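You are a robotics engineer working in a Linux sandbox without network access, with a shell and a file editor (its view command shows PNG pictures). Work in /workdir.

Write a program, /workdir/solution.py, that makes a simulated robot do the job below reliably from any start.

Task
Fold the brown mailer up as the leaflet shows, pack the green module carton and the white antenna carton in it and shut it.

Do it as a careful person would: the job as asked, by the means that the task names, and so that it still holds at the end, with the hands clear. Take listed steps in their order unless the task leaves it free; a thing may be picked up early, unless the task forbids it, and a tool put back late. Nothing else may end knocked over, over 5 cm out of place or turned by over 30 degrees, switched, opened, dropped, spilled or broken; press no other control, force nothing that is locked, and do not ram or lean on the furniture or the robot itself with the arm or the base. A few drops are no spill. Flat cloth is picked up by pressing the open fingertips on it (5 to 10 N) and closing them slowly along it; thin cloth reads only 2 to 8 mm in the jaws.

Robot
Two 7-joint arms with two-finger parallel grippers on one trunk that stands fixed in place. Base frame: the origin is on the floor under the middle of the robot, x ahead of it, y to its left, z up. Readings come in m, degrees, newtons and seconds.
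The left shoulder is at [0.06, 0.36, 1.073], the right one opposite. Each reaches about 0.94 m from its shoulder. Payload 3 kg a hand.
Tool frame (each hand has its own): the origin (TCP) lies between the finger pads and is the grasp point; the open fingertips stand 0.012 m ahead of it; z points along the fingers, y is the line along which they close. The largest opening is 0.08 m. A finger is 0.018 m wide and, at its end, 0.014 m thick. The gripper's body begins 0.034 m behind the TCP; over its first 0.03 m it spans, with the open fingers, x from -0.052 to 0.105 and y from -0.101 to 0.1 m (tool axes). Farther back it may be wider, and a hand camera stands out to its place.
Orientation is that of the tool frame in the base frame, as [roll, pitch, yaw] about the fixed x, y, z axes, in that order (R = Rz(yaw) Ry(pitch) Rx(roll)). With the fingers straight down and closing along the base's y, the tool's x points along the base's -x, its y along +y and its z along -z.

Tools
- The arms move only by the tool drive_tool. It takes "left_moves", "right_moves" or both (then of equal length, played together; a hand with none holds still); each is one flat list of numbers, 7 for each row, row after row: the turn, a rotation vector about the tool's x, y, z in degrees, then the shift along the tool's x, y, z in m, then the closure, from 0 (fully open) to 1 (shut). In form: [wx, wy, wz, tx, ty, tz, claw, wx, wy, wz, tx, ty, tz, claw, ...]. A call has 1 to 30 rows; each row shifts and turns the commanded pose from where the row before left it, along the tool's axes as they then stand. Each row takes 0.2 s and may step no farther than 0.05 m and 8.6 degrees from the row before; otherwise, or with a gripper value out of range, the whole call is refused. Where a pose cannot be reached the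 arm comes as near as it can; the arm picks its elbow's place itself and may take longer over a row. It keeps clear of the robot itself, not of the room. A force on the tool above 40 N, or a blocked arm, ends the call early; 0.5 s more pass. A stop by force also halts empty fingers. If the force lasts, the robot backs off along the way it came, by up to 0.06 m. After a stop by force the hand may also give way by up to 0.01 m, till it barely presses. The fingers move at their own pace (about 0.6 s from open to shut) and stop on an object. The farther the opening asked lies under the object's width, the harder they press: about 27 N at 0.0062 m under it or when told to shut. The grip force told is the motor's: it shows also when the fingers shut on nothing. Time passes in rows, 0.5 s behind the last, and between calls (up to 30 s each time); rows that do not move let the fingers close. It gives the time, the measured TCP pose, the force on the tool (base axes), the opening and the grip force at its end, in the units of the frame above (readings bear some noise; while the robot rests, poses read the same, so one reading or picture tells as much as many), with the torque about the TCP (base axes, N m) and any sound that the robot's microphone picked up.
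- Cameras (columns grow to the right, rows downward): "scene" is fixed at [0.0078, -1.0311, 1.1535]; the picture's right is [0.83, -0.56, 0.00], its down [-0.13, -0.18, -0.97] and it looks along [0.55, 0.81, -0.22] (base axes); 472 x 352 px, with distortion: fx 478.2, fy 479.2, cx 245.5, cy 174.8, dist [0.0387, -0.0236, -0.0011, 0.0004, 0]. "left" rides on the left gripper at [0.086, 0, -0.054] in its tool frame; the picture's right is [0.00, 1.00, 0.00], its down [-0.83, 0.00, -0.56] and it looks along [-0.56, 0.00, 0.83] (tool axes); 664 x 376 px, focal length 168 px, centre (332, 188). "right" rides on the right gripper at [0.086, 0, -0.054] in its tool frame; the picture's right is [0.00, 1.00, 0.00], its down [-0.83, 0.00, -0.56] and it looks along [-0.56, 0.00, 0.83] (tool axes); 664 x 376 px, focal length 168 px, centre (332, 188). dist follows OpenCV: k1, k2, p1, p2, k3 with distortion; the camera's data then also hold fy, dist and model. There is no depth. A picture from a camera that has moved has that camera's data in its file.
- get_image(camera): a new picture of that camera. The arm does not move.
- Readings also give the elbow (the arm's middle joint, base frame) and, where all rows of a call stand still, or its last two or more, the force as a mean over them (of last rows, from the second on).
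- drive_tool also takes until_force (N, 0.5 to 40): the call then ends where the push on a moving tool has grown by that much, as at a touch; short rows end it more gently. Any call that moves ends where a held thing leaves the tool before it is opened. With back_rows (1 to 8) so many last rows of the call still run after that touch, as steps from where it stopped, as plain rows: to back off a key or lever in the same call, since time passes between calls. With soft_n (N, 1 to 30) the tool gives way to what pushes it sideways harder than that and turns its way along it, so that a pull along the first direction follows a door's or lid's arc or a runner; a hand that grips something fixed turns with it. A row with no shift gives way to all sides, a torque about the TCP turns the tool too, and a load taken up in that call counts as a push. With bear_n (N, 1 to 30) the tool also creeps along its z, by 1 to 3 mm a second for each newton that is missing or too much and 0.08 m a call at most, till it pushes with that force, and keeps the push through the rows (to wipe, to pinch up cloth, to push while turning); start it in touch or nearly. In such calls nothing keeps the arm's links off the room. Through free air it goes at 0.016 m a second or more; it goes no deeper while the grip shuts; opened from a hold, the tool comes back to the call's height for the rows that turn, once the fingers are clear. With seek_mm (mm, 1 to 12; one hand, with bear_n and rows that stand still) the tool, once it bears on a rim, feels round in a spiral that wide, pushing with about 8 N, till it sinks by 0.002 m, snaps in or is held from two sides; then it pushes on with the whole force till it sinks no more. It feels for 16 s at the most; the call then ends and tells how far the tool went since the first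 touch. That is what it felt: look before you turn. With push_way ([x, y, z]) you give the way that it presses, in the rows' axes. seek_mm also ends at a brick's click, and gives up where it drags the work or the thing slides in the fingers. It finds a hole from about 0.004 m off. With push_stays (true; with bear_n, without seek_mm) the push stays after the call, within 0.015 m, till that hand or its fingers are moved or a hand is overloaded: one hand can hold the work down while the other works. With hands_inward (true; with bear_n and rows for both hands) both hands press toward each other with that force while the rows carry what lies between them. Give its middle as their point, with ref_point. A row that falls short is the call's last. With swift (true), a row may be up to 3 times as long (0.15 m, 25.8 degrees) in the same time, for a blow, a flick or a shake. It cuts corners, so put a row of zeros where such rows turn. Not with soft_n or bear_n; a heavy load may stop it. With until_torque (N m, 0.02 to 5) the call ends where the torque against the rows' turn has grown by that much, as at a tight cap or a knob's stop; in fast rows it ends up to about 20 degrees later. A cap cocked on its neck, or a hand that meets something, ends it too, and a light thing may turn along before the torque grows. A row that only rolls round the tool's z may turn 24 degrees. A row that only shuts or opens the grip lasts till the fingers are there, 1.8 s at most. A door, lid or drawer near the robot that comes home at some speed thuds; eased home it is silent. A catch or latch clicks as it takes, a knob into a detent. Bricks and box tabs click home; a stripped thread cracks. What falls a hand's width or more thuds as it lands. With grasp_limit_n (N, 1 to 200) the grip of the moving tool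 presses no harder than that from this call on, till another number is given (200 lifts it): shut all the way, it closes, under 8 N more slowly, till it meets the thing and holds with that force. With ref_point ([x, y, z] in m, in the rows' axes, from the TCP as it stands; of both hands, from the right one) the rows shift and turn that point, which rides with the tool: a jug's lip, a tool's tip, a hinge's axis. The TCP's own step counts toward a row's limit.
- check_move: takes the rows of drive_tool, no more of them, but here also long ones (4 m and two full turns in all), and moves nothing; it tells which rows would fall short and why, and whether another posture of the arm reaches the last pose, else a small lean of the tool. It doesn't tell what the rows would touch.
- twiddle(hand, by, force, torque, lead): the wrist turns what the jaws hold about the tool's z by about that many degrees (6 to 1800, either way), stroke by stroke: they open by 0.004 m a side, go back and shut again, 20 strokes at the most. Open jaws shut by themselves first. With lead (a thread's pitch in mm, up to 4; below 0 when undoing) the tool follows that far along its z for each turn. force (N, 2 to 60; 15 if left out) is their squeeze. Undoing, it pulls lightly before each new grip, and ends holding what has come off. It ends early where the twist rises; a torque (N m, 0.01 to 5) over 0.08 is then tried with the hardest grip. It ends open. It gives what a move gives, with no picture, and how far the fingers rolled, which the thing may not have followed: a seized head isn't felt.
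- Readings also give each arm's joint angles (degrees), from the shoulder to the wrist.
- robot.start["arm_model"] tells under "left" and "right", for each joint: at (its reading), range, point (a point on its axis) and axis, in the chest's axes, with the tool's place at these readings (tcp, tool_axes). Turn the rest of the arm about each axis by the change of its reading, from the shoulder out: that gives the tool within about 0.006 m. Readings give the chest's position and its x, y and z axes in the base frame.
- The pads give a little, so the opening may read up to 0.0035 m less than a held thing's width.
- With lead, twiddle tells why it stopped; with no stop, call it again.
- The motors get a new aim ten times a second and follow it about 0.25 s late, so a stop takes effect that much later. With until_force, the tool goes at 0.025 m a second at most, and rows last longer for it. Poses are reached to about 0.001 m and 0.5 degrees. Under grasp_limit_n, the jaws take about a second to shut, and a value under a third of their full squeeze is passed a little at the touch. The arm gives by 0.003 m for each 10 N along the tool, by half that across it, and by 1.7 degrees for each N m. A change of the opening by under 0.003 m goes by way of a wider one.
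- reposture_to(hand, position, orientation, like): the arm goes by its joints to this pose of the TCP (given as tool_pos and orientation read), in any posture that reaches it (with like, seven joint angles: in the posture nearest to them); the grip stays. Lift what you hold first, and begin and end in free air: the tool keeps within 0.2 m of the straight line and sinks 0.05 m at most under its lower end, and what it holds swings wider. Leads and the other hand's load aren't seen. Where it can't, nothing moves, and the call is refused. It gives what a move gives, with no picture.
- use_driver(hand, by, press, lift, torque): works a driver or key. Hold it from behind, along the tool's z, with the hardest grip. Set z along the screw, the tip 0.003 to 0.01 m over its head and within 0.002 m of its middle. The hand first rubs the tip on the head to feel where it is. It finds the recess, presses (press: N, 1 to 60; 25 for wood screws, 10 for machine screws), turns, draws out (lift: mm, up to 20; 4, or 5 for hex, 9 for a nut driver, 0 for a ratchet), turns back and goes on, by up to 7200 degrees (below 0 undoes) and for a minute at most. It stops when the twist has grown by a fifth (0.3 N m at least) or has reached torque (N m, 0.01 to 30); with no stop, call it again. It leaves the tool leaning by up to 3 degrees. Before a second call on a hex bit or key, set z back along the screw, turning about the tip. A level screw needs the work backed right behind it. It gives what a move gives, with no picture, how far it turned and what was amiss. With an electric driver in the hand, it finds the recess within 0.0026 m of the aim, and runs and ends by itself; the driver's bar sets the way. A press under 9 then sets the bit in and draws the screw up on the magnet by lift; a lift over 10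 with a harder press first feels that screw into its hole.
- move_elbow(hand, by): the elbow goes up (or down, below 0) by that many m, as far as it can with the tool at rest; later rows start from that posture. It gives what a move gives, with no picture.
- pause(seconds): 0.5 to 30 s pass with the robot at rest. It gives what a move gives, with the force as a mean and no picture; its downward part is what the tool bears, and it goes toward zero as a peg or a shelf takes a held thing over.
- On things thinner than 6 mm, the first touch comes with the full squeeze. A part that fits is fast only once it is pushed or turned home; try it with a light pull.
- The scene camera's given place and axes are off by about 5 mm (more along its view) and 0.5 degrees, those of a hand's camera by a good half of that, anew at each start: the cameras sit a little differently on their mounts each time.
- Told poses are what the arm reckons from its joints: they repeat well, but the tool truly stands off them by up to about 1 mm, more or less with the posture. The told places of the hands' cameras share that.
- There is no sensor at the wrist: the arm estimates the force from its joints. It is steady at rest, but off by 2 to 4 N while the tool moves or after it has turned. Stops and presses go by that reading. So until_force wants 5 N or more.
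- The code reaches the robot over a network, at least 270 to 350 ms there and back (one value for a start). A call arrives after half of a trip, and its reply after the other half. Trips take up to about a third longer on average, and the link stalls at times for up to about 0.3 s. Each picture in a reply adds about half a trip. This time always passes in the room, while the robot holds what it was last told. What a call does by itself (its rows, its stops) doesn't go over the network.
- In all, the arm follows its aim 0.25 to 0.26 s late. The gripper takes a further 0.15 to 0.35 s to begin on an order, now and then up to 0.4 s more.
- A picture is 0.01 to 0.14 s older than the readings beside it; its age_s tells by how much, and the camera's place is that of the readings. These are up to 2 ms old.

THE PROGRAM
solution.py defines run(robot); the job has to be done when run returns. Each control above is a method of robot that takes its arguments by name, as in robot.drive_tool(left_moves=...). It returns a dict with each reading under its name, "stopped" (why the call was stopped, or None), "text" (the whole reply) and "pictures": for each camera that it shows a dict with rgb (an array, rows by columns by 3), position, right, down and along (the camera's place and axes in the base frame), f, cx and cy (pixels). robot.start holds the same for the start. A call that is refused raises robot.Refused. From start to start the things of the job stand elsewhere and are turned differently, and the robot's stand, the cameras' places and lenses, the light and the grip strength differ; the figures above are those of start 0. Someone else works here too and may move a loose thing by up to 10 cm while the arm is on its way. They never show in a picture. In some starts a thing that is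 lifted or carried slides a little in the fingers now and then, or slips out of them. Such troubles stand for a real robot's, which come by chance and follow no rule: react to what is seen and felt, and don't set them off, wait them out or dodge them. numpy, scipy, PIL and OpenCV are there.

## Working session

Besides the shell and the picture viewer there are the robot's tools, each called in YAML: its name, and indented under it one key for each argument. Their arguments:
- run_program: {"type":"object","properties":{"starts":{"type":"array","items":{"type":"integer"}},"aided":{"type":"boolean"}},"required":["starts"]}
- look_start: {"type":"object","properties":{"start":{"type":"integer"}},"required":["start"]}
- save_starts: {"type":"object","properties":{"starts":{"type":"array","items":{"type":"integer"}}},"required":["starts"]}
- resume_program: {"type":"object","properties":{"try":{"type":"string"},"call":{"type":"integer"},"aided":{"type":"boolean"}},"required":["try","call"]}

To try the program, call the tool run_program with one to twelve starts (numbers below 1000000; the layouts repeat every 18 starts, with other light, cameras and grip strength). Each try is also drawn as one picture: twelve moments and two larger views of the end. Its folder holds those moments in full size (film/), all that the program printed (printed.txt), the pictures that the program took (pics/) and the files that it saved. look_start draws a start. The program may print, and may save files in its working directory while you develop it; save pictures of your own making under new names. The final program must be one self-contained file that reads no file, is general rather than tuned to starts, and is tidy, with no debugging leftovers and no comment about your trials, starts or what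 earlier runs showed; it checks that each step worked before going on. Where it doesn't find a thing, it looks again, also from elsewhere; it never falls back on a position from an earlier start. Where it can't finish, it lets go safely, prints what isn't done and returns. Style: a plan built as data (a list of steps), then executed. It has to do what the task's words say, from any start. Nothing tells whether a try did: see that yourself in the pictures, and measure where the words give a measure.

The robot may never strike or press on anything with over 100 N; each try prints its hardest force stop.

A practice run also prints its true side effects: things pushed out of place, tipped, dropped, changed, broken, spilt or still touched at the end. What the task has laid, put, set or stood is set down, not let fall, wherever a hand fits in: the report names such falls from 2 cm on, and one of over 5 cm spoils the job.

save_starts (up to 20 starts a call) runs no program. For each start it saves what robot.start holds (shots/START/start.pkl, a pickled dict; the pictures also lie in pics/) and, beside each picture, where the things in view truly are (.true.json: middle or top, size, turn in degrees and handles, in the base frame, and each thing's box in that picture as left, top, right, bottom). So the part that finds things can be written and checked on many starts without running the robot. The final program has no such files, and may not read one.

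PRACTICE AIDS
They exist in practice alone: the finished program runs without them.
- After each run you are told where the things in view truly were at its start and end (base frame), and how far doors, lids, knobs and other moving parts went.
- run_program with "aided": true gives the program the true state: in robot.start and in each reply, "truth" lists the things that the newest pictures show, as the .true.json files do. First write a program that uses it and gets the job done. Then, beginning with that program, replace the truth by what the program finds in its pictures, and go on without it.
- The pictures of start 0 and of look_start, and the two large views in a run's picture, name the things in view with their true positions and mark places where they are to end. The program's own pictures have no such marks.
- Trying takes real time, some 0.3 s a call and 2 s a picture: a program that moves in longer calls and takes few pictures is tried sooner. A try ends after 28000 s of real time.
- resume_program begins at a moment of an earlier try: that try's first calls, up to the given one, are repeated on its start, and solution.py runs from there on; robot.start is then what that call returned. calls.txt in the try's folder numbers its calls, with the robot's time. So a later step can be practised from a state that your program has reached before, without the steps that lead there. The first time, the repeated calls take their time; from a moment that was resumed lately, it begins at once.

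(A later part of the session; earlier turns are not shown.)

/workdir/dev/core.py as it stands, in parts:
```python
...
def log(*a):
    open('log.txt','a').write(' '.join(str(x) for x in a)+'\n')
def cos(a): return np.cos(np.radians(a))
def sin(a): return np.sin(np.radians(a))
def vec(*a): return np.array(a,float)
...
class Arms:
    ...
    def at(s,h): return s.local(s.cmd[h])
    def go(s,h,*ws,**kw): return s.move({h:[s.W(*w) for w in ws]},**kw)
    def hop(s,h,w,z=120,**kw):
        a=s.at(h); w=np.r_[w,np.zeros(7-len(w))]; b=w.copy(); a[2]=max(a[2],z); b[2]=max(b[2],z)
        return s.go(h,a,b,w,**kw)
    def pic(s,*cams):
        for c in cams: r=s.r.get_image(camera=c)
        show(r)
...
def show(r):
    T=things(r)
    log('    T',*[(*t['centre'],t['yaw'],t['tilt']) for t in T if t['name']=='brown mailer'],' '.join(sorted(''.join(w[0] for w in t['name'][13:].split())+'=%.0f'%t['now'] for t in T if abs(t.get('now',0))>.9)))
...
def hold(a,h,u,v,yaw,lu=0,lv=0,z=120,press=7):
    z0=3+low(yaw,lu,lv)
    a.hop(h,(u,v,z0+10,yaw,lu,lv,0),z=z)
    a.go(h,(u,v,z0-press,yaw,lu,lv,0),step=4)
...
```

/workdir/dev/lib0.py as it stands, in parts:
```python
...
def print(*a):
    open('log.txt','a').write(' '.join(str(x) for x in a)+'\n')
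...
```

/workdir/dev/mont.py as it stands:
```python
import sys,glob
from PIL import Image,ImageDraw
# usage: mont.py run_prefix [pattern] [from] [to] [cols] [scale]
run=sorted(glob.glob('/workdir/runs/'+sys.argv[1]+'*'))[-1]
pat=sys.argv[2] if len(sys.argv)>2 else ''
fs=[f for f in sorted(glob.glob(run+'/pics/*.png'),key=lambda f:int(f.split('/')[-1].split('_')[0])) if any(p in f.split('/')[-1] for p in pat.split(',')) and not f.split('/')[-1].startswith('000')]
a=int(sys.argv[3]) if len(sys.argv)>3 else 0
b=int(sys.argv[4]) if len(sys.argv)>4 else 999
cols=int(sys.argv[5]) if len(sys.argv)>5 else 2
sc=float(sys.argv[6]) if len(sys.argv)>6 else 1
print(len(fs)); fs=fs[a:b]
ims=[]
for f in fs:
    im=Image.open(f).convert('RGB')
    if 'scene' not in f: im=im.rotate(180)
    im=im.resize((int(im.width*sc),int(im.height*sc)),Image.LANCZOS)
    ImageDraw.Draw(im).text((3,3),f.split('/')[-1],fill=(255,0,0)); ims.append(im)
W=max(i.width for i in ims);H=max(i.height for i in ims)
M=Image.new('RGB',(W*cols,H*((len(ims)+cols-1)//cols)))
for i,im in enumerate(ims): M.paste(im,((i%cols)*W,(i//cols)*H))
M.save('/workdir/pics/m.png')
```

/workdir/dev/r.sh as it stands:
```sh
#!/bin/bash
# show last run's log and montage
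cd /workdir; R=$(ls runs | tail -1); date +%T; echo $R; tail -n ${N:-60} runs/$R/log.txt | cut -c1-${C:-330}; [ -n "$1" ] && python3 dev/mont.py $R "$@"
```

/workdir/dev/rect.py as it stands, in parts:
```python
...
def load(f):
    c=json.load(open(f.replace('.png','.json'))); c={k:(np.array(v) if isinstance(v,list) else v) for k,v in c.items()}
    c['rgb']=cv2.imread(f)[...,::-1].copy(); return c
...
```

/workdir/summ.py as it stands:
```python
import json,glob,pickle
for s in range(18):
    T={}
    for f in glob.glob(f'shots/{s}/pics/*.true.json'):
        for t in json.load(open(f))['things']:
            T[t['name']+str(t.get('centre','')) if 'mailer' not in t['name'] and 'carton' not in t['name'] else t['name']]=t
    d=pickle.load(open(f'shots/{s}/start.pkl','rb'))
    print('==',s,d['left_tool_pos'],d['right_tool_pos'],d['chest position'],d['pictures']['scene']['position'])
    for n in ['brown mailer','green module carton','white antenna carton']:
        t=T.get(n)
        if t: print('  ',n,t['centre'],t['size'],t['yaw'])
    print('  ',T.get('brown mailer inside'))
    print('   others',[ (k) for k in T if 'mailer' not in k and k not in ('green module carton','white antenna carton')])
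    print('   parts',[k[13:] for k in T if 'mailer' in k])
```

View /workdir/start0/pics/000_scene.png

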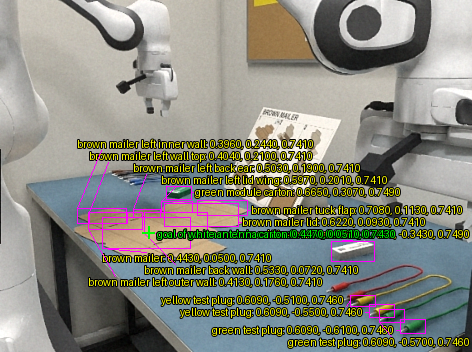

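View /workdir/start0/pics/000_left.png

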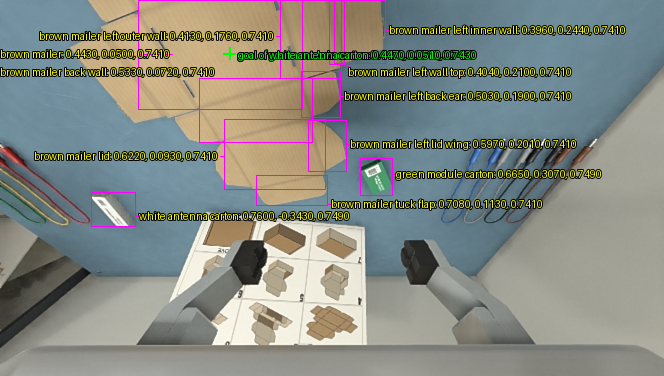

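```bash
cd /workdir && ls -la pics && python3 summ.py | head -60 && cat solution.py | tail -40
```

```text
total 6952
drwxr-xr-x 2 agent agent    4096 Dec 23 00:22 .
drwxr-xr-x 7 agent agent    4096 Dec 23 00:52 ..
-rw-r--r-- 1 agent agent 1235216 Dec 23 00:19 leaf.png
-rw-r--r-- 1 agent agent 1206253 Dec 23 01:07 m.png
-rw-r--r-- 1 agent agent 2149294 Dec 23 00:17 m1.png
-rw-r--r-- 1 agent agent 1940330 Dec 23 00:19 m2.png
-rw-r--r-- 1 agent agent  570927 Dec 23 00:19 rect.png
== 0 [0.5581, 0.2102, 1.0213] [0.4709, -0.7123, 0.9792] [0.0001, 0.0001, 1.073] [ 0.0078 -1.0311  1.1535]
   brown mailer [0.443, 0.05, 0.741] [0.196, 0.123, 0.003] -77.0
   green module carton [0.665, 0.307, 0.749] [0.072, 0.046, 0.018] -151.0
   white antenna carton [0.76, -0.343, 0.749] [0.096, 0.03, 0.018] 175.0
   {'name': 'brown mailer inside', 'top': [0.447, 0.051, 0.743], 'size': [0.152, 0.096], 'yaw': -77.0}
   others ['green test plug[0.609, -0.61, 0.746]', 'green test plug[0.609, -0.57, 0.746]', 'yellow test plug[0.609, -0.55, 0.746]', 'yellow test plug[0.609, -0.51, 0.746]']
   parts ['', 'inside', 'left lid wing', 'left back ear', 'lid', 'back wall', 'left outer wall', 'left wall top', 'left inner wall', 'tuck flap']
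== 1 [0.678, 0.1459, 1.0257] [0.5432, -0.3075, 0.9956] [0.0, 0.0, 1.073] [ 0.026  -0.7992  1.0848]
   brown mailer [0.418, -0.086, 0.741] [0.196, 0.123, 0.003] -128.0
   green module carton [0.541, 0.238, 0.749] [0.072, 0.046, 0.018] -109.0
   white antenna carton [0.549, -0.38, 0.749] [0.096, 0.03, 0.018] -175.0
   {'name': 'brown mailer inside', 'top': [0.421, -0.088, 0.743], 'size': [0.152, 0.096], 'yaw': -128.0}
   others ['red test plug[0.559, -0.5, 0.746]', 'red test plug[0.559, -0.54, 0.746]']
   parts ['', 'inside', 'right lid wing', 't', 'tuck flap', 'lid', 'right back ear', 'back wall', 'left inner wall', 'left lid wing', 'left wall top', 'right outer wall']
== 2 [0.5365, 0.2141, 1.0195] [0.5165, -0.239, 0.9901] [0.0001, -0.0, 1.073] [ 0.1342 -0.7128  1.1544]
   brown mailer [0.489, -0.091, 0.741] [0.196, 0.123, 0.003] -81.0
   green module carton [0.684, 0.345, 0.749] [0.072, 0.046, 0.018] 178.0
   white antenna carton [0.594, -0.328, 0.749] [0.096, 0.03, 0.018] -107.0
   {'name': 'brown mailer inside', 'top': [0.493, -0.091, 0.743], 'size': [0.152, 0.096], 'yaw': -81.0}
   others []
   parts ['', 'inside', 'right wall top', 'right outer wall', 'right inner wall', 'right back ear', 'right front ear', 'back wall', 'front wall', 'left inner wall', 'right lid wing', 'left wall top', 'left back ear', 'left outer wall']
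== 3 [0.5906, 0.3109, 1.0018] [0.5953, -0.2475, 1.0386] [-0.0002, -0.0001, 1.0731] [ 0.1181 -0.7585  1.0882]
   brown mailer [0.592, -0.002, 0.741] [0.196, 0.123, 0.003] 101.0
   green module carton [0.584, 0.344, 0.749] [0.072, 0.046, 0.018] 135.0
   white antenna carton [0.583, -0.358, 0.749] [0.096, 0.03, 0.018] 163.0
   {'name': 'brown mailer inside', 'top': [0.588, -0.003, 0.743], 'size': [0.152, 0.096], 'yaw': 101.0}
   others ['blue test plug[0.659, 0.455, 0.746]', 'blue test plug[0.659, 0.495, 0.746]', 'grey test plug[0.659, 0.515, 0.746]']
   parts ['', 'inside', 'right inner wall', 'right wall top', 'left inner wall', 'left wall top', 'right outer wall', 'left outer wall', 'right front ear', 'left back ear', 'left front ear']
== 4 [0.3361, 0.6761, 0.9883] [0.636, -0.1763, 1.073] [-0.0001, 0.0, 1.073] [ 0.2805 -0.674   1.3271]
   brown mailer [0.577, 0.027, 0.741] [0.196, 0.123, 0.003] -69.0
   green module carton [0.687, 0.487, 0.749] [0.072, 0.046, 0.018] 143.0
   white antenna carton [0.8, -0.237, 0.749] [0.096, 0.03, 0.018] 121.0
   {'name': 'brown mailer inside', 'top': [0.581, 0.028, 0.743], 'size': [0.152, 0.096], 'yaw': -69.0}
   others ['red test plug[0.709, -0.4, 0.746]', 'red test plug[0.709, -0.44, 0.746]', 'yellow test plug[0.709, -0.46, 0.746]']
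   parts ['', 'inside', 'right inner wall', 'right wall top', 'right outer wall', 'right front ear', 'right back ear', 'front wall', 'right lid wing', 'back wall', 'lid']
== 5 [0.5091, 0.1463, 1.0755] [0.5586, -0.2469, 1.0525] [0.0001, -0.0, 1.073] [ 0.2297 -0.7479  1.2558]
   brown mailer [0.501, -0.032, 0.741] [0.196, 0.123, 0.003] -55.0
   green module carton [0.547, 0.277, 0.749] [0.072, 0.046, 0.018] 129.0
   white antenna carton [0.629, -0.326, 0.749] [0.096, 0.03, 0.018] -32.0
   {'name': 'brown mailer inside', 'top': [0.504, -0.029, 0.743], 'size': [0.152, 0.096], 'yaw': -55.0}
   others []
   parts ['', 'inside', 'right inner wall', 'right front ear', 'right wall top', 'right outer wall', 'left back ear', 'left lid wing', 'left outer wall', 'left wall top', 'left inner wall', 'back wall', 'right back ear', 'lid']
== 6 [0.5809, 0.2054, 1.0788] [0.4892, -0.2123, 1.0678] [-0.0002, -0.0, 1.073] [ 0.0706 -1.1067  1.1633]
   brown mailer [0.65, -0.063, 0.741] [0.196, 0.123, 0.003] 161.0
   green module carton [0.745, 0.304, 0.749] [0.072, 0.046, 0.018] 111.0
   white antenna carton [0.713, -0.39, 0.749] [0.096, 0.03, 0.018] 102.0
   {'name': 'brown mailer inside', 'top': [0.648, -0.067, 0.743], 'size': [0.152, 0.096], 'yaw': 161.0}
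   others []
   parts ['', 'inside', 'right lid wing', 'lid', 'right back ear', 'tuck flap', 'back wall', 'right front ear', 'right outer wall', 'right wall top', 'left lid wing', 'right inner wall', 'front wall', 'left back ear']
== 7 [0.5455, 0.2635, 1.0241] [0.4495, -0.7361, 0.9818] [0.0001, 0.0, 1.0731] [ 0.5593 -1.1579  1.2496]
   brown mailer [0.639, -0.016, 0.741] [0.196, 0.123, 0.003] 59.0
   green module carton [0.729, 0.291, 0.749] [0.072, 0.046, 0.018] 126.0
   white antenna carton [0.777, -0.305, 0.749] [0.096, 0.03, 0.018] -127.0
   {'name': 'brown mailer inside', 'top': [0.635, -0.014, 0.743], 'size': [0.152, 0.096], 'yaw': 59.0}
   others ['blue test plug[0.709, 0.405, 0.746]', 'green test plug[0.709, -0.71, 0.746]', 'green test plug[0.709, -0.67, 0.746]', 'yellow test plug[0.709, -0.65, 0.746]']
   parts ['', 'inside', 'right lid wing', 'right back ear', 'lid', 'tuck flap', 'right inner wall', 'right wall top', 'right outer wall', 'back wall']
== 8 [0.545, 0.2426, 1.0576] [0.5006, -0.2131, 1.0455] [-0.0001, -0.0001, 1.0729] [ 0.1423 -0.6835  1.0934]
   brown mailer [0.656, -0.016, 0.741] [0.196, 0.123, 0.003] 48.0
   green module carton [0.647, 0.475, 0.749] [0.072, 0.046, 0.018] -102.0
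   white antenna carton [0.671, -0.29, 0.749] [0.096, 0.03, 0.018] -129.0
def true_pose(a,flat=False):
    T=things(a.r.pause(seconds=.5)); p=[];q=[]
    for t in T:
        if not t['name'].startswith('brown mailer'): continue
        n=t['name'][13:]
        if n in FLAT and (flat or n==''): p.append(complex(*FLAT[n])); q.append(complex(*t['centre'][:2])*1000)
        if n in PIV: p.append(complex(*PIV[n])); q.append(complex(*t['pivot'][:2])*1000)
    p=np.array(p);q=np.array(q); r=((q-q.mean())*np.conj(p-p.mean())).sum(); r/=abs(r); o=q.mean()-r*p.mean()
    a.O=vec(o.real,o.imag,740); a.A=(np.degrees(np.angle(r))+270)%360-270; log('pose',a.O,a.A,len(p))
def guarded(f):
    def run(robot):
        a=Arms(robot)
        try: f(a)
        except Stopped: a.pic('left','right','scene')
    return run
@guarded
def run(a):
    a.O=vec(557,125.7,740);a.A=-152.22
    hold(a,-1,0,-45,0,0,-10,z=20)
    a.hop(1,(0,243.5,80,90,0,0,50),z=100)
    a.pic('left')
    a.go(1,(0,243.5,46,90,0,0,50))
    a.go(1,(0,243.5,46,90,0,0,0))
    def C(t,lean):
        return (0,61.5+182*cos(t)+44*sin(lean),2+182*sin(t)+44*cos(lean),90,0,lean,0)
    show(a.go(1,*[C(t,0) for t in range(0,31,5)]))
    a.pic('scene','left')
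    show(a.go(1,*[C(t,0) for t in range(30,61,5)]))
    a.pic('scene')
    show(a.go(1,*[C(t,(t-60)*1.5) for t in range(60,91,5)]))
    a.pic('scene')
    show(a.go(1,*[C(t,45) for t in range(90,106,5)]))
    a.pic('scene')
    show(a.go(1,*[C(t,30) for t in range(100,49,-5)]))
    w=a.at(1);w[6]=70
    show(a.go(1,w))
    w[2]+=60;w[1]+=30
    show(a.go(1,w))
    a.pic('scene')
    show(a.r.pause(seconds=10))
```

View /workdir/pics/leaf.png

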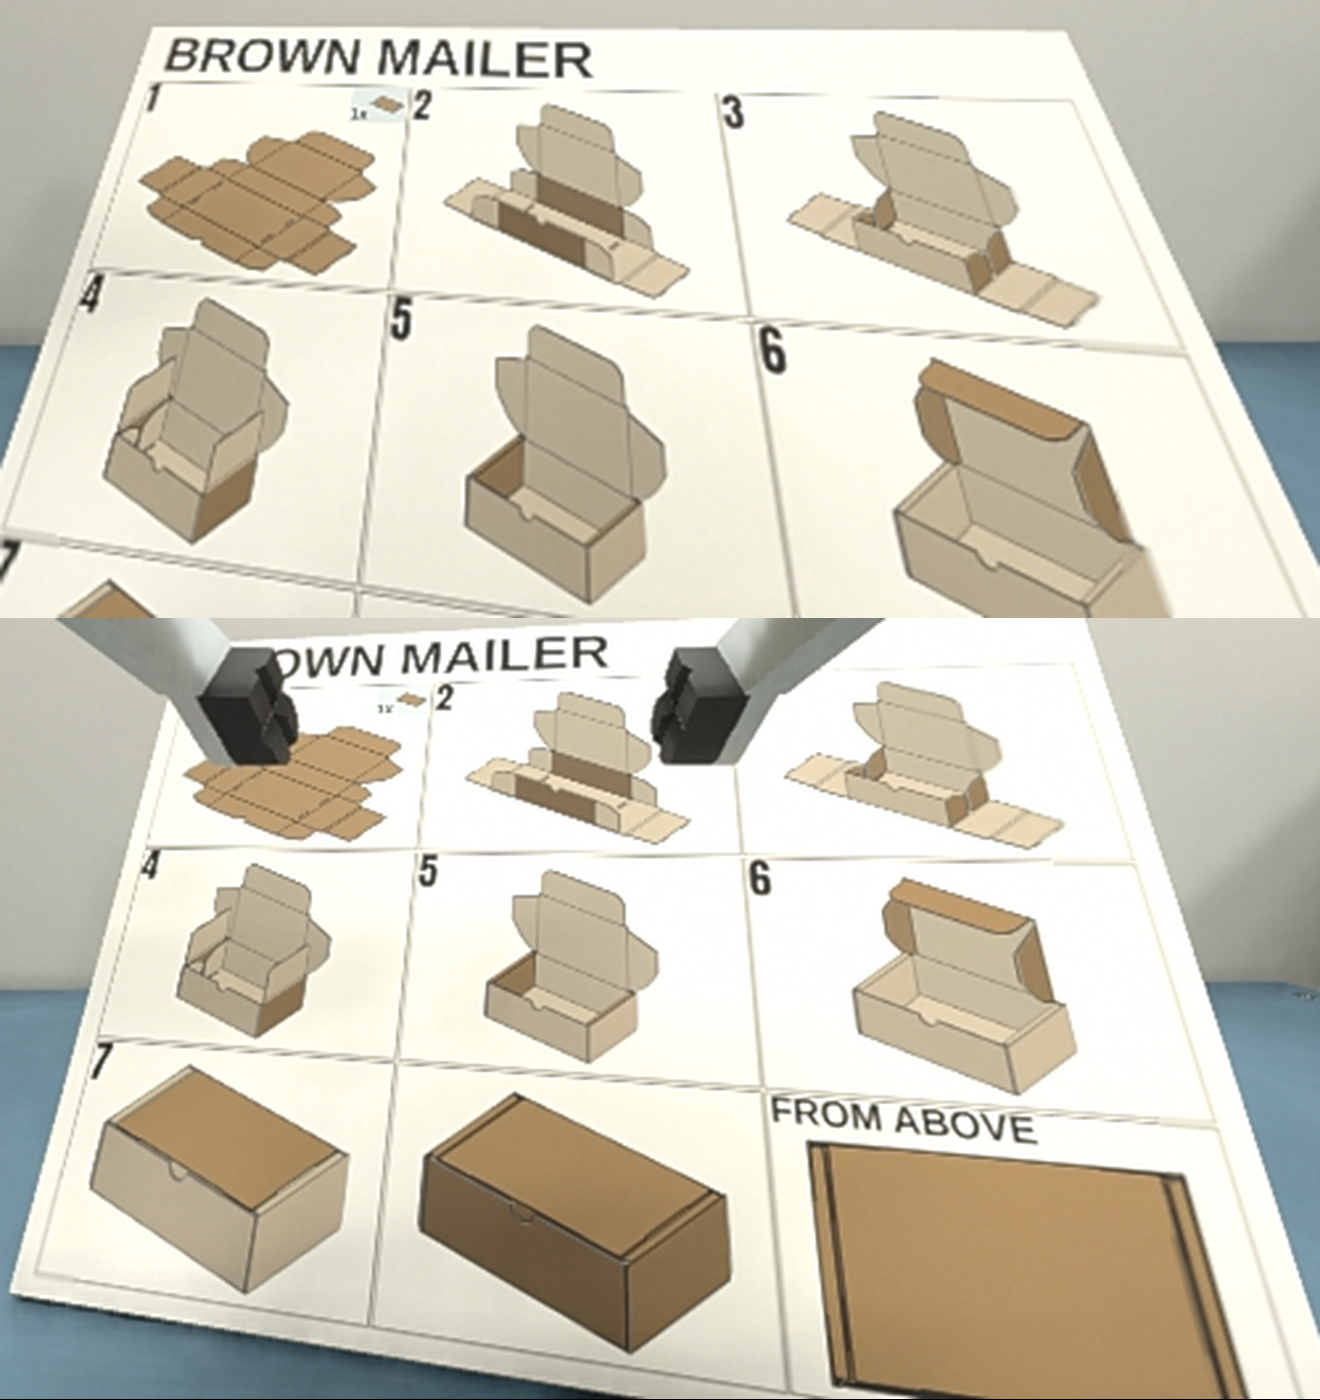

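View /workdir/pics/rect.png

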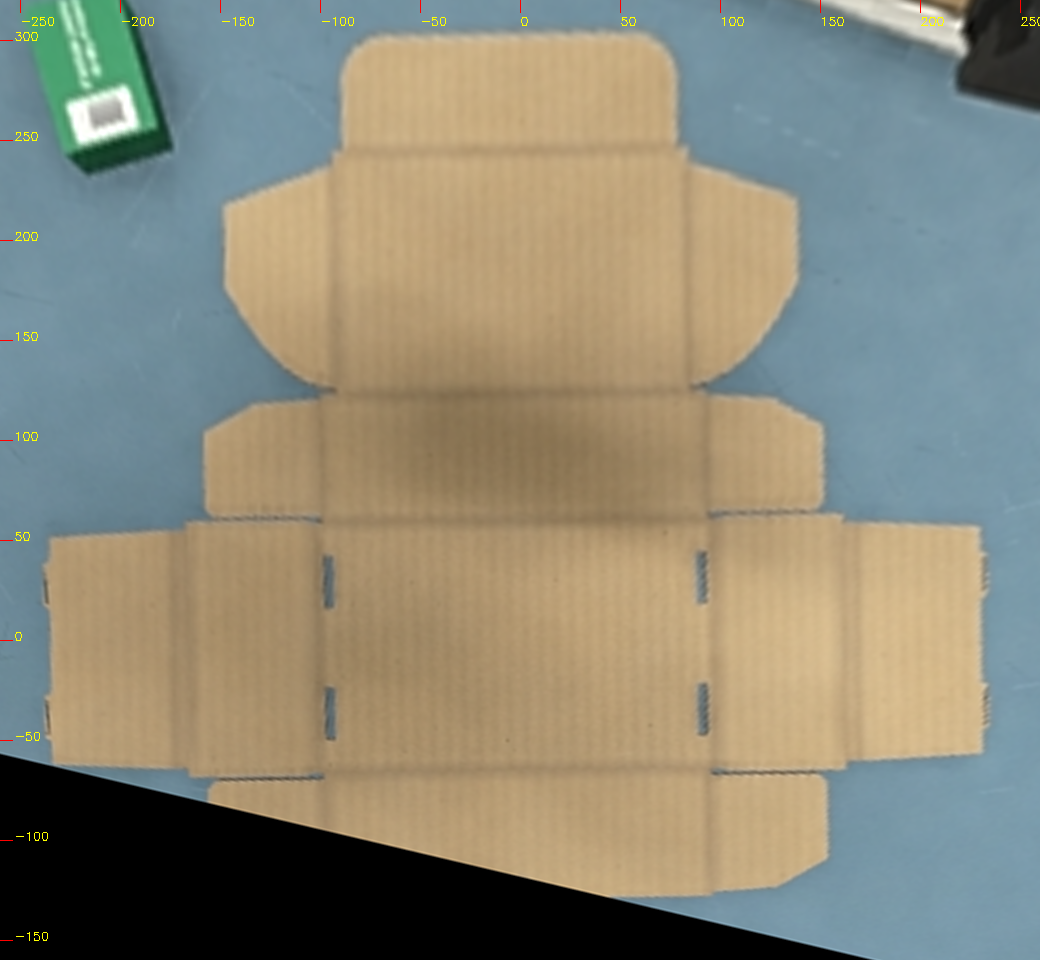

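```bash
cd /workdir && python3 summ.py | grep -E "==|brown mailer \[|carton \[" | paste - - - - | sed -E 's/ +/ /g; s/\[0.196, 0.123, 0.003\]//; s/\[0.072, 0.046, 0.018\]//; s/\[0.096, 0.03, 0.018\]//; s/(== [0-9]+).*brown mailer/\1/; s/green module carton/G/; s/white antenna carton/W/'; python3 - <<'E'
import pickle
s=pickle.load(open('/workdir/shots/0/start.pkl','rb'))
print(s.keys())
print(s['arm_model'])
E
```

```text
== 0 [0.443, 0.05, 0.741]  -77.0	 G [0.665, 0.307, 0.749]  -151.0	 W [0.76, -0.343, 0.749]  175.0
== 1 [0.418, -0.086, 0.741]  -128.0	 G [0.541, 0.238, 0.749]  -109.0	 W [0.549, -0.38, 0.749]  -175.0
== 2 [0.489, -0.091, 0.741]  -81.0	 G [0.684, 0.345, 0.749]  178.0	 W [0.594, -0.328, 0.749]  -107.0
== 3 [0.592, -0.002, 0.741]  101.0	 G [0.584, 0.344, 0.749]  135.0	 W [0.583, -0.358, 0.749]  163.0
== 4 [0.577, 0.027, 0.741]  -69.0	 G [0.687, 0.487, 0.749]  143.0	 W [0.8, -0.237, 0.749]  121.0
== 5 [0.501, -0.032, 0.741]  -55.0	 G [0.547, 0.277, 0.749]  129.0	 W [0.629, -0.326, 0.749]  -32.0
== 6 [0.65, -0.063, 0.741]  161.0	 G [0.745, 0.304, 0.749]  111.0	 W [0.713, -0.39, 0.749]  102.0
== 7 [0.639, -0.016, 0.741]  59.0	 G [0.729, 0.291, 0.749]  126.0	 W [0.777, -0.305, 0.749]  -127.0
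== 8 [0.656, -0.016, 0.741]  48.0	 G [0.647, 0.475, 0.749]  -102.0	 W [0.671, -0.29, 0.749]  -129.0
== 9 [0.63, -0.004, 0.741]  91.0	 G [0.492, 0.286, 0.749]  -90.0	 W [0.707, -0.391, 0.749]  34.0
== 10 [0.549, 0.049, 0.741]  -82.0	 G [0.723, 0.378, 0.749]  -56.0	 W [0.593, -0.333, 0.749]  87.0
== 11 [0.557, 0.126, 0.741]  -152.0	 G [0.462, 0.331, 0.749]  138.0	 W [0.419, -0.148, 0.749]  -172.0
== 12 [0.55, -0.053, 0.741]  142.0	 G [0.514, 0.259, 0.749]  121.0	 W [0.465, -0.386, 0.749]  -27.0
== 13 [0.489, 0.06, 0.741]  -98.0	 G [0.573, 0.392, 0.749]  -149.0	 W [0.643, -0.159, 0.749]  165.0
== 14 [0.566, 0.126, 0.741]  57.0	 G [0.509, 0.427, 0.749]  52.0	 W [0.394, -0.137, 0.749]  -97.0
== 15 [0.538, 0.004, 0.741]  -70.0	 G [0.604, 0.268, 0.749]  74.0	 W [0.815, -0.248, 0.749]  -87.0
== 16 [0.526, 0.043, 0.741]  -133.0	 G [0.733, 0.329, 0.749]  -116.0	 W [0.637, -0.385, 0.749]  -20.0
== 17 [0.553, 0.015, 0.741]  -115.0	 G [0.656, 0.349, 0.749]  47.0	 W [0.557, -0.29, 0.749]  -49.0
dict_keys(['stopped', 'text', 't', 'left_tool_pos', 'left_orientation', 'left_force', 'left_torque', 'left_grip_width', 'left_gripper_force', 'left_joint angles', 'left_elbow', 'right_tool_pos', 'right_orientation', 'right_force', 'right_torque', 'right_grip_width', 'right_gripper_force', 'right_joint angles', 'right_elbow', 'chest position', 'chest axes', 'pictures', 'arm_model'])
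{'left': {'at': [10.26, -1.39, 6.48, 127.97, 0.23, 53.41, 16.75], 'range': [[-164.0, 164.0], [-99.0, 99.0], [-164.0, 164.0], [6.0, 174.0], [-164.0, 164.0], [-33.0, 179.0], [-209.0, 119.0]], 'point': [[0.06, 0.36, 0.0], [0.06, 0.36, 0.0], [0.0524, 0.3614, 0.3159], [0.1314, 0.3376, 0.3179], [0.4739, 0.2351, 0.1553], [0.4739, 0.2351, 0.1553], [0.5582, 0.2099, 0.0483]], 'axis': [[0.0, 0.0, -1.0], [0.178, 0.984, 0.0], [0.0239, -0.0043, -0.9997], [0.2879, 0.9577, 0.0027], [-0.7694, 0.2296, 0.596], [0.2857, 0.9583, -0.0004], [0.0001, 0.0004, 1.0]], 'slides': [False, False, False, False, False, False, False], 'tcp': [0.5582, 0.2099, -0.0517], 'tool_axes': [[-1.0, -0.0027, 0.0001], [-0.0027, 1.0, -0.0004], [-0.0001, -0.0004, -1.0]]}, 'right': {'at': [-38.7, 5.26, -1.95, 126.5, 0.2, 48.11, -40.75], 'range': [[-164.0, 164.0], [-99.0, 99.0], [-164.0, 164.0], [6.0, 174.0], [-164.0, 164.0], [-33.0, 179.0], [-209.0, 119.0]], 'point': [[0.06, -0.36, 0.0], [0.06, -0.36, 0.0], [0.0826, -0.3781, 0.3147], [0.1449, -0.4316, 0.3071], [0.4036, -0.6545, 0.1129], [0.4036, -0.6545, 0.1129], [0.4704, -0.7122, 0.0061]], 'axis': [[0.0, 0.0, 1.0], [0.6253, 0.7804, 0.0], [0.0715, -0.0573, 0.9958], [0.6514, 0.7587, -0.0031], [0.5647, -0.4875, -0.6659], [0.6532, 0.7572, -0.0005], [0.0015, -0.0019, -1.0]], 'slides': [False, False, False, False, False, False, False], 'tcp': [0.4705, -0.7124, -0.0939], 'tool_axes': [[-1.0, 0.0005, -0.0015], [0.0005, 1.0, -0.0019], [0.0015, -0.0019, -1.0]]}}
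```

```bash
cd /workdir && cat dev/core.py > solution.py && cat >> solution.py <<'E'
@guarded
def run(a):
    a.O=vec(557,125.7,740);a.A=-152.22
    hold(a,-1,0,-45,0,0,-10,z=20)
    a.hop(1,(0,243.5,80,90,0,0,50),z=100)
    a.pic('scene')
    a.go(1,(0,243.5,40,90,0,0,50))
    a.go(1,(0,243.5,40,90,0,0,0))
    def C(t,p,lean):
        return (0,61.5+62.5*cos(t)+119.5*cos(p)+38*sin(lean),2+62.5*sin(t)+119.5*sin(p)+38*cos(lean),90,0,lean,0)
    K=[(0,0,0),(45,45,0),(85,85,0),(40,40,0),(15,10,0),(30,5,0),(50,5,0),(70,15,0),(90,35,0)]
    def follow(K):
        for p,q in zip(K,K[1:]):
            log(q); show(a.go(1,*[C(*w) for w in np.linspace(p,q,10)[1:]]))
    follow(K)
    a.pic('scene')
    a.go(-1,(0,-45,30,0,0,-10,0),(0,-170,100,0,0,-10,0))
    follow([K[-1],(110,50,0),(130,60,0),(150,70,0),(165,80,0),(165,65,0),(165,50,0)])
    a.pic('scene','left')
    follow([(165,50,0),(130,45,0),(95,40,0)])
    w=a.at(1);w[6]=70
    show(a.go(1,w))
    w[2]+=60
    show(a.go(1,w))
    a.pic('scene')
E
```

```text
(no output)
```

resume_program:
  try: "014_start11"
  call: 21
  aided: true

```text
start 11: the program ran to its end; ended at 107 s after 29 calls; force stops 0; side effects: none; picture: runs/016_start11/film.png
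truly, at the start (base frame, m): brown mailer middle [0.557, 0.126, 0.741], turned -152.0 degrees; green module carton middle [0.462, 0.331, 0.749], turned 138.0 degrees; brown mailer inside top [0.559, 0.122, 0.743], turned -152.0 degrees; white antenna carton middle [0.419, -0.148, 0.749], turned -172.0 degrees; brown mailer front wall middle [0.514, 0.208, 0.741], turned to 0.0 degrees (shut 90.0, open 0.0); brown mailer left front ear middle [0.623, 0.264, 0.741], turned to -0.0 degrees (shut 90.0, open 0.0); brown mailer right back ear middle [0.491, -0.012, 0.741], turned to 0.0 degrees (shut 90.0, open 0.0); brown mailer right lid wing middle [0.546, -0.09, 0.741], turned to 0.0 degrees (shut 90.0, open 0.0); brown mailer right front ear middle [0.406, 0.15, 0.741], turned to -0.0 degrees (shut 90.0, open 0.0); brown mailer left outer wall middle [0.672, 0.186, 0.741], turned to 0.0 degrees (shut 90.0, open 0.0); brown mailer right wall top middle [0.411, 0.049, 0.741], turned to 0.0 degrees (shut 90.0, open 0.0); brown mailer right outer wall middle [0.442, 0.065, 0.741], turned to 0.0 degrees (shut 90.0, open 0.0); brown mailer left wall top middle [0.703, 0.203, 0.741], turned to 0.0 degrees (shut 90.0, open 0.0); brown mailer right inner wall middle [0.381, 0.033, 0.741], turned to 0.0 degrees (shut 90.0, open 0.0); blue test plug middle [0.609, 0.505, 0.746], turned 90.0 degrees; brown mailer back wall middle [0.6, 0.043, 0.741], turned to -0.0 degrees (shut 90.0, open 0.0)
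truly, at the end (base frame, m): brown mailer middle [0.534, 0.171, 0.741], turned -152.0 degrees; green module carton middle [0.406, 0.414, 0.749], turned 143.0 degrees; brown mailer inside top [0.536, 0.168, 0.743], turned -152.0 degrees; white antenna carton middle [0.419, -0.148, 0.749], turned -172.0 degrees; brown mailer front wall middle [0.491, 0.253, 0.742], turned to 0.8 degrees (shut 90.0, open 0.0); brown mailer tuck flap middle [0.64, -0.029, 0.859], turned to 48.8 degrees (shut 90.0, open 0.0); brown mailer right front ear middle [0.383, 0.195, 0.742], turned to 0.2 degrees (shut 90.0, open 0.0); brown mailer left front ear middle [0.6, 0.31, 0.742], turned to 0.2 degrees (shut 90.0, open 0.0); brown mailer lid middle [0.613, 0.022, 0.802], turned to 0.3 degrees (shut 90.0, open 0.0); brown mailer right outer wall middle [0.419, 0.111, 0.742], turned to 0.0 degrees (shut 90.0, open 0.0); brown mailer left outer wall middle [0.649, 0.232, 0.742], turned to 0.1 degrees (shut 90.0, open 0.0); brown mailer right lid wing middle [0.516, -0.03, 0.802], turned to 0.1 degrees (shut 90.0, open 0.0); brown mailer left lid wing middle [0.711, 0.073, 0.802], turned to 0.1 degrees (shut 90.0, open 0.0); brown mailer back wall middle [0.576, 0.092, 0.757], turned to 29.2 degrees (shut 90.0, open 0.0); brown mailer right wall top middle [0.389, 0.094, 0.742], turned to -0.0 degrees (shut 90.0, open 0.0); brown mailer left wall top middle [0.68, 0.248, 0.742], turned to -0.0 degrees (shut 90.0, open 0.0)
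truly, parts that move: brown mailer front wall turns from 90 (shut) to 0 (open) degrees: 0 at the start, 0 to 1.5 on the way, 0.8 at the end; brown mailer left front ear turns from 90 (shut) to 0 (open) degrees: -0 at the start, -0 to 0.2 on the way, 0.2 at the end; brown mailer right back ear turns from 90 (shut) to 0 (open) degrees: 0 at the start, 0 to 0.1 on the way, 0.1 at the end; brown mailer right lid wing turns from 90 (shut) to 0 (open) degrees: 0 at the start, 0 to 0.1 on the way, 0.1 at the end; brown mailer right front ear turns from 90 (shut) to 0 (open) degrees: -0 at the start, -0 to 0.2 on the way, 0.2 at the end; brown mailer left outer wall turns from 90 (shut) to 0 (open) degrees: 0 at the start, 0 to 0.3 on the way, 0.1 at the end; brown mailer right wall top turns from 90 (shut) to 0 (open) degrees: 0 at the start, 0 to 0 on the way, -0 at the end; brown mailer right outer wall turns from 90 (shut) to 0 (open) degrees: 0 at the start, 0 to 0.4 on the way, 0 at the end
```

```bash
cd /workdir && N=70 C=150 dev/r.sh scene 0 9 2
```

```text
01:14:14
016_start11
48.1 l -0 -45 15 0 0 -10 0 err [ 0.5  0.5 -7.4 -0.  -0.4  0.2]
50.0 l -0 -45 -2 0 0 -10 0 err [ 0.5  0.4  6.6 -0.2 -0.1  0.3]
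55.1 r -0 244 80 90 0 0 50
    T (0.557, 0.126, 0.741, -152.0, 0) tf=89
56.8 r -0 244 40 90 0 0 50
58.4 r -0 244 40 90 0 0 0 w 2.8
(45, 45, 0)
61.0 r -0 190 169 90 0 0 0 w 2.8
    T (0.557, 0.126, 0.742, -152.0, 0) bw=37 fw=2 l=11 tf=43
(85, 85, 0)
63.6 r -0 77 221 90 0 0 0 w 2.8
    T (0.557, 0.126, 0.742, -152.0, 0) bw=79 fw=1 l=8 tf=3
(40, 40, 0)
66.2 r 0 201 157 90 0 0 0 w 2.8
    T (0.558, 0.126, 0.741, -152.0, 0) bw=38 fw=1 l=2 tf=50
(15, 10, 0)
68.8 r 0 240 77 90 0 0 0 w 2.8
    T (0.558, 0.126, 0.741, -152.0, 0) bw=13 fw=1 l=-1 tf=79
(30, 5, 0)
71.4 r 0 235 82 90 0 0 0 err [-0.3  2.8  1.5 -0.1  0.1 -0.8] w 2.8
    T (0.558, 0.126, 0.741, -152.0, 0) bw=14 fw=1 l=-1 tf=79
(50, 5, 0)
74.0 r 0 221 98 90 0 0 0 err [-0.4  6.   2.8 -0.2  0.1 -1.3] w 4.2
    T (0.558, 0.126, 0.741, -152.0, 0) bw=20 fw=1 l=-1 tf=79
(70, 15, 0)
76.6 r 0 198 130 90 0 0 0 err [-0.2  5.9  3.7 -0.2  0.1 -1.5] w 7.0
    T (0.558, 0.126, 0.741, -152.0, 0) bw=31 fw=1 tf=76
(90, 35, 0)
79.2 r -0 159 171 90 0 0 0 err [-0.6  5.4  5.5 -0.3  0.1 -1.4] w 8.0
    T (0.558, 0.126, 0.741, -152.0, 0) bw=45 fw=1 l=6 tf=58
    T (0.558, 0.126, 0.741, -152.0, 0) bw=45 fw=1 l=6 tf=58
81.5 l 0 -170 100 0 0 -10 0 err [-1.2  0.6 -6.6 -0.1 -0.3  0.1]
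(110, 50, 0)
84.1 r 0 117 190 90 0 0 0 w 2.8
    T (0.526, 0.187, 0.751, -152.0, 5) bw=42 fw=1 l=2 tf=42
(130, 60, 0)
86.7 r -0 81 191 90 0 0 0 err [-1.7 -0.3 -0.6 -0.1 -0.  -0.3] w 2.8
    T (0.511, 0.216, 0.749, -152.0, 4) bw=43 fw=1 l=2 tf=41
(150, 70, 0)
89.3 r 0 48 184 90 0 0 0 w 2.8
    T (0.495, 0.247, 0.745, -152.0, 2) bw=44 fw=1 l=2 tf=42
(165, 80, 0)
92.0 r -0 22 174 90 0 0 0 err [-1.3 -0.2 -1.1 -0.1 -0.  -0.3] w 2.8
    T (0.481, 0.274, 0.742, -152.0, 0) bw=44 l=2 tf=44
(165, 65, 0)
94.6 r 0 52 164 90 0 0 0 w 2.8
    T (0.489, 0.257, 0.743, -152.0, 1) bw=39 l=2 tf=48
(165, 50, 0)
97.2 r -0 78 148 90 0 0 0 w 2.8
    T (0.496, 0.244, 0.742, -152.0, 0) bw=34 l=2 tf=54
    T (0.496, 0.244, 0.742, -152.0, 0) bw=34 l=2 tf=54
(130, 45, 0)
100.7 r 0 106 172 90 0 0 0 w 2.8
    T (0.513, 0.211, 0.75, -152.0, 4) bw=34 l=1 tf=50
(95, 40, 0)
103.3 r -0 148 179 90 0 0 0 w 2.8
    T (0.534, 0.172, 0.753, -152.0, 6) bw=35 l=1 tf=48
105.1 r -0 148 179 90 0 0 70 w 69.6
    T (0.534, 0.171, 0.741, -152.0, 0) bw=29 tf=49
106.3 r -0 148 239 90 0 0 70 w 69.6
    T (0.534, 0.171, 0.741, -152.0, 0) bw=29 tf=49
    T (0.534, 0.171, 0.741, -152.0, 0) bw=29 tf=49
4
```

```bash
cd /workdir && grep -n "" runs/016_start11/calls.txt | sed -n 20,34p | cut -c1-100; cat dev/core.py > solution.py && cat >> solution.py <<'E'
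@guarded
def run(a):
    a.O=vec(557,125.7,740);a.A=-152.22
    a.cmd[-1][2]-=7
    hold(a,-1,0,-45,0,0,-10,z=20)
    a.hop(1,(0,243.5,40,90,0,0,50),z=100)
    a.go(1,(0,243.5,40,90,0,0,0))
    def C(t,p,lean):
        return (0,61.5+62.5*cos(t)+119.5*cos(p)+38*sin(lean),2+62.5*sin(t)+119.5*sin(p)+38*cos(lean),90,0,lean,0)
    K=[(0,0,0),(45,45,0),(85,85,0),(80,80,40),(50,50,60),(30,28,60),(20,12,45),(30,10,45),(50,10,45),(70,15,45),(90,35,45)]
    def follow(K):
        for p,q in zip(K,K[1:]):
            log(q); show(a.go(1,*[C(*w) for w in np.linspace(p,q,10)[1:]]))
    follow(K)
    a.pic('scene')
    follow([K[-1],(105,60,80)])
    a.pic('scene')
    w=a.at(1);w[6]=80
    show(a.go(1,w))
    w[1]+=60
    show(a.go(1,w))
    a.pic('scene')
E
```

```text
20:20 43.5 s drive_tool
21:21 46.8 s drive_tool
22:22 48.1 s drive_tool
23:23 50.0 s drive_tool
24:24 55.1 s drive_tool
25:25 55.4 s get_image
26:26 56.8 s drive_tool
27:27 58.4 s drive_tool
28:28 61.0 s drive_tool
29:29 63.6 s drive_tool
30:30 66.2 s drive_tool
31:31 68.8 s drive_tool
32:32 71.4 s drive_tool
33:33 74.0 s drive_tool
34:34 76.6 s drive_tool
```

resume_program:
  try: "014_start11"
  call: 21
  aided: true

```text
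start 11: the program ran to its end; ended at 82 s after 16 calls; force stops 0; side effects: trial box is still touched; trial box flap is still touched; picture: runs/017_start11/film.png
truly, at the start (base frame, m): brown mailer middle [0.557, 0.126, 0.741], turned -152.0 degrees; green module carton middle [0.462, 0.331, 0.749], turned 138.0 degrees; brown mailer inside top [0.559, 0.122, 0.743], turned -152.0 degrees; white antenna carton middle [0.419, -0.148, 0.749], turned -172.0 degrees; brown mailer front wall middle [0.514, 0.208, 0.741], turned to 0.0 degrees (shut 90.0, open 0.0); brown mailer left front ear middle [0.623, 0.264, 0.741], turned to -0.0 degrees (shut 90.0, open 0.0); brown mailer right back ear middle [0.491, -0.012, 0.741], turned to 0.0 degrees (shut 90.0, open 0.0); brown mailer right lid wing middle [0.546, -0.09, 0.741], turned to 0.0 degrees (shut 90.0, open 0.0); brown mailer right front ear middle [0.406, 0.15, 0.741], turned to -0.0 degrees (shut 90.0, open 0.0); brown mailer left outer wall middle [0.672, 0.186, 0.741], turned to 0.0 degrees (shut 90.0, open 0.0); brown mailer right wall top middle [0.411, 0.049, 0.741], turned to 0.0 degrees (shut 90.0, open 0.0); brown mailer right outer wall middle [0.442, 0.065, 0.741], turned to 0.0 degrees (shut 90.0, open 0.0); brown mailer left wall top middle [0.703, 0.203, 0.741], turned to 0.0 degrees (shut 90.0, open 0.0); brown mailer right inner wall middle [0.381, 0.033, 0.741], turned to 0.0 degrees (shut 90.0, open 0.0); blue test plug middle [0.609, 0.505, 0.746], turned 90.0 degrees; brown mailer back wall middle [0.6, 0.043, 0.741], turned to -0.0 degrees (shut 90.0, open 0.0)
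truly, at the end (base frame, m): brown mailer middle [0.557, 0.126, 0.741], turned -152.0 degrees; green module carton middle [0.462, 0.331, 0.749], turned 138.0 degrees; brown mailer inside top [0.559, 0.123, 0.743], turned -152.0 degrees; white antenna carton middle [0.419, -0.148, 0.749], turned -172.0 degrees; brown mailer tuck flap middle [0.668, -0.082, 0.858], turned to 19.1 degrees (shut 90.0, open 0.0); brown mailer front wall middle [0.514, 0.208, 0.742], turned to 1.3 degrees (shut 90.0, open 0.0); brown mailer lid middle [0.635, -0.021, 0.806], turned to -1.8 degrees (shut 90.0, open 0.0); brown mailer right front ear middle [0.406, 0.15, 0.742], turned to 0.0 degrees (shut 90.0, open 0.0); brown mailer left front ear middle [0.623, 0.265, 0.742], turned to 0.1 degrees (shut 90.0, open 0.0); brown mailer back wall middle [0.599, 0.048, 0.758], turned to 32.4 degrees (shut 90.0, open 0.0); brown mailer right outer wall middle [0.443, 0.065, 0.742], turned to 0.4 degrees (shut 90.0, open 0.0); brown mailer left outer wall middle [0.672, 0.187, 0.742], turned to 0.5 degrees (shut 90.0, open 0.0); brown mailer right lid wing middle [0.538, -0.073, 0.806], turned to 0.1 degrees (shut 90.0, open 0.0); brown mailer left lid wing middle [0.733, 0.03, 0.806], turned to 0.1 degrees (shut 90.0, open 0.0); brown mailer right wall top middle [0.412, 0.049, 0.742], turned to -0.0 degrees (shut 90.0, open 0.0); brown mailer left wall top middle [0.703, 0.204, 0.742], turned to -0.0 degrees (shut 90.0, open 0.0)
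truly, parts that move: brown mailer front wall turns from 90 (shut) to 0 (open) degrees: 0 at the start, 0 to 2.2 on the way, 1.3 at the end; brown mailer left front ear turns from 90 (shut) to 0 (open) degrees: -0 at the start, -0 to 0.1 on the way, 0.1 at the end; brown mailer right back ear turns from 90 (shut) to 0 (open) degrees: 0 at the start, 0 to 0.1 on the way, 0.1 at the end; brown mailer right lid wing turns from 90 (shut) to 0 (open) degrees: 0 at the start, 0 to 0.1 on the way, 0.1 at the end; brown mailer right front ear turns from 90 (shut) to 0 (open) degrees: -0 at the start, -0 to -0 on the way, 0 at the end; brown mailer left outer wall turns from 90 (shut) to 0 (open) degrees: 0 at the start, 0 to 0.5 on the way, 0.5 at the end; brown mailer right wall top turns from 90 (shut) to 0 (open) degrees: 0 at the start, 0 to 0 on the way, -0 at the end; brown mailer right outer wall turns from 90 (shut) to 0 (open) degrees: 0 at the start, 0 to 0.4 on the way, 0.4 at the end
```

```bash
cd /workdir && N=70 C=150 dev/r.sh scene 0 9 2
```

```text
01:17:02
017_start11
48.1 l -0 -45 15 0 0 -10 0
50.0 l -0 -45 -2 0 0 -10 0 err [-0.1  0.   6.8 -0.2 -0.2  0.4]
55.2 r -0 244 40 90 0 0 50
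56.8 r -0 244 40 90 0 0 0 w 2.8
(45, 45, 0)
59.4 r -0 190 169 90 0 0 0 err [ 0.2  1.4  0.5 -0.1 -0.  -0.7] w 2.8
    T (0.557, 0.126, 0.743, -152.0, 2) bw=34 fw=2 l=12 tf=44
(85, 85, 0)
62.0 r -0 77 221 90 0 0 0 w 2.8
    T (0.557, 0.126, 0.742, -152.0, 0) bw=79 fw=1 l=9 tf=3
(80, 80, 40)
64.8 r -0 118 210 90 -0 40 0 w 2.8
    T (0.558, 0.126, 0.741, -152.0, 0) bw=76 fw=1 l=6 tf=-32
(50, 50, 60)
67.3 r -0 211 160 90 0 60 0 w 2.8
    T (0.558, 0.126, 0.741, -152.0, 0) bw=48 fw=1 l=2 tf=-20
(30, 28, 60)
70.0 r -0 254 108 90 0 60 0 w 2.8
    T (0.558, 0.126, 0.741, -152.0, 0) bw=29 fw=1 tf=2
(20, 12, 45)
72.6 r -0 264 75 90 -0 45 0 w 2.8
    T (0.558, 0.126, 0.741, -152.0, 0) bw=16 fw=1 l=-2 tf=31
(30, 10, 45)
75.2 r -0 260 81 90 -0 45 0 err [-0.4  3.2  0.4 -0.1  0.1 -0.8] w 2.8
    T (0.558, 0.126, 0.741, -152.0, 0) bw=18 fw=1 l=-2 tf=30
(50, 10, 45)
77.8 r 0 246 97 90 -0 45 0 err [-0.3  9.2  2.9 -0.1  0.2 -1.4] w 2.8
    T (0.558, 0.126, 0.741, -152.0, 0) bw=24 fw=1 l=-2 tf=26
(70, 15, 45)
STOP None ['t: 80.4', 'left_joint angles: [-15.6, 36.5, 28.4, 132.9, -45.0, 12.1, -11.3]', 'right_joint angles: [10.2, 42.0, 4.1, 89.3, 42.8, 67.8, -3
    T (0.557, 0.126, 0.741, -152.0, 0) bw=32 fw=1 l=-2 tf=19
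1
```

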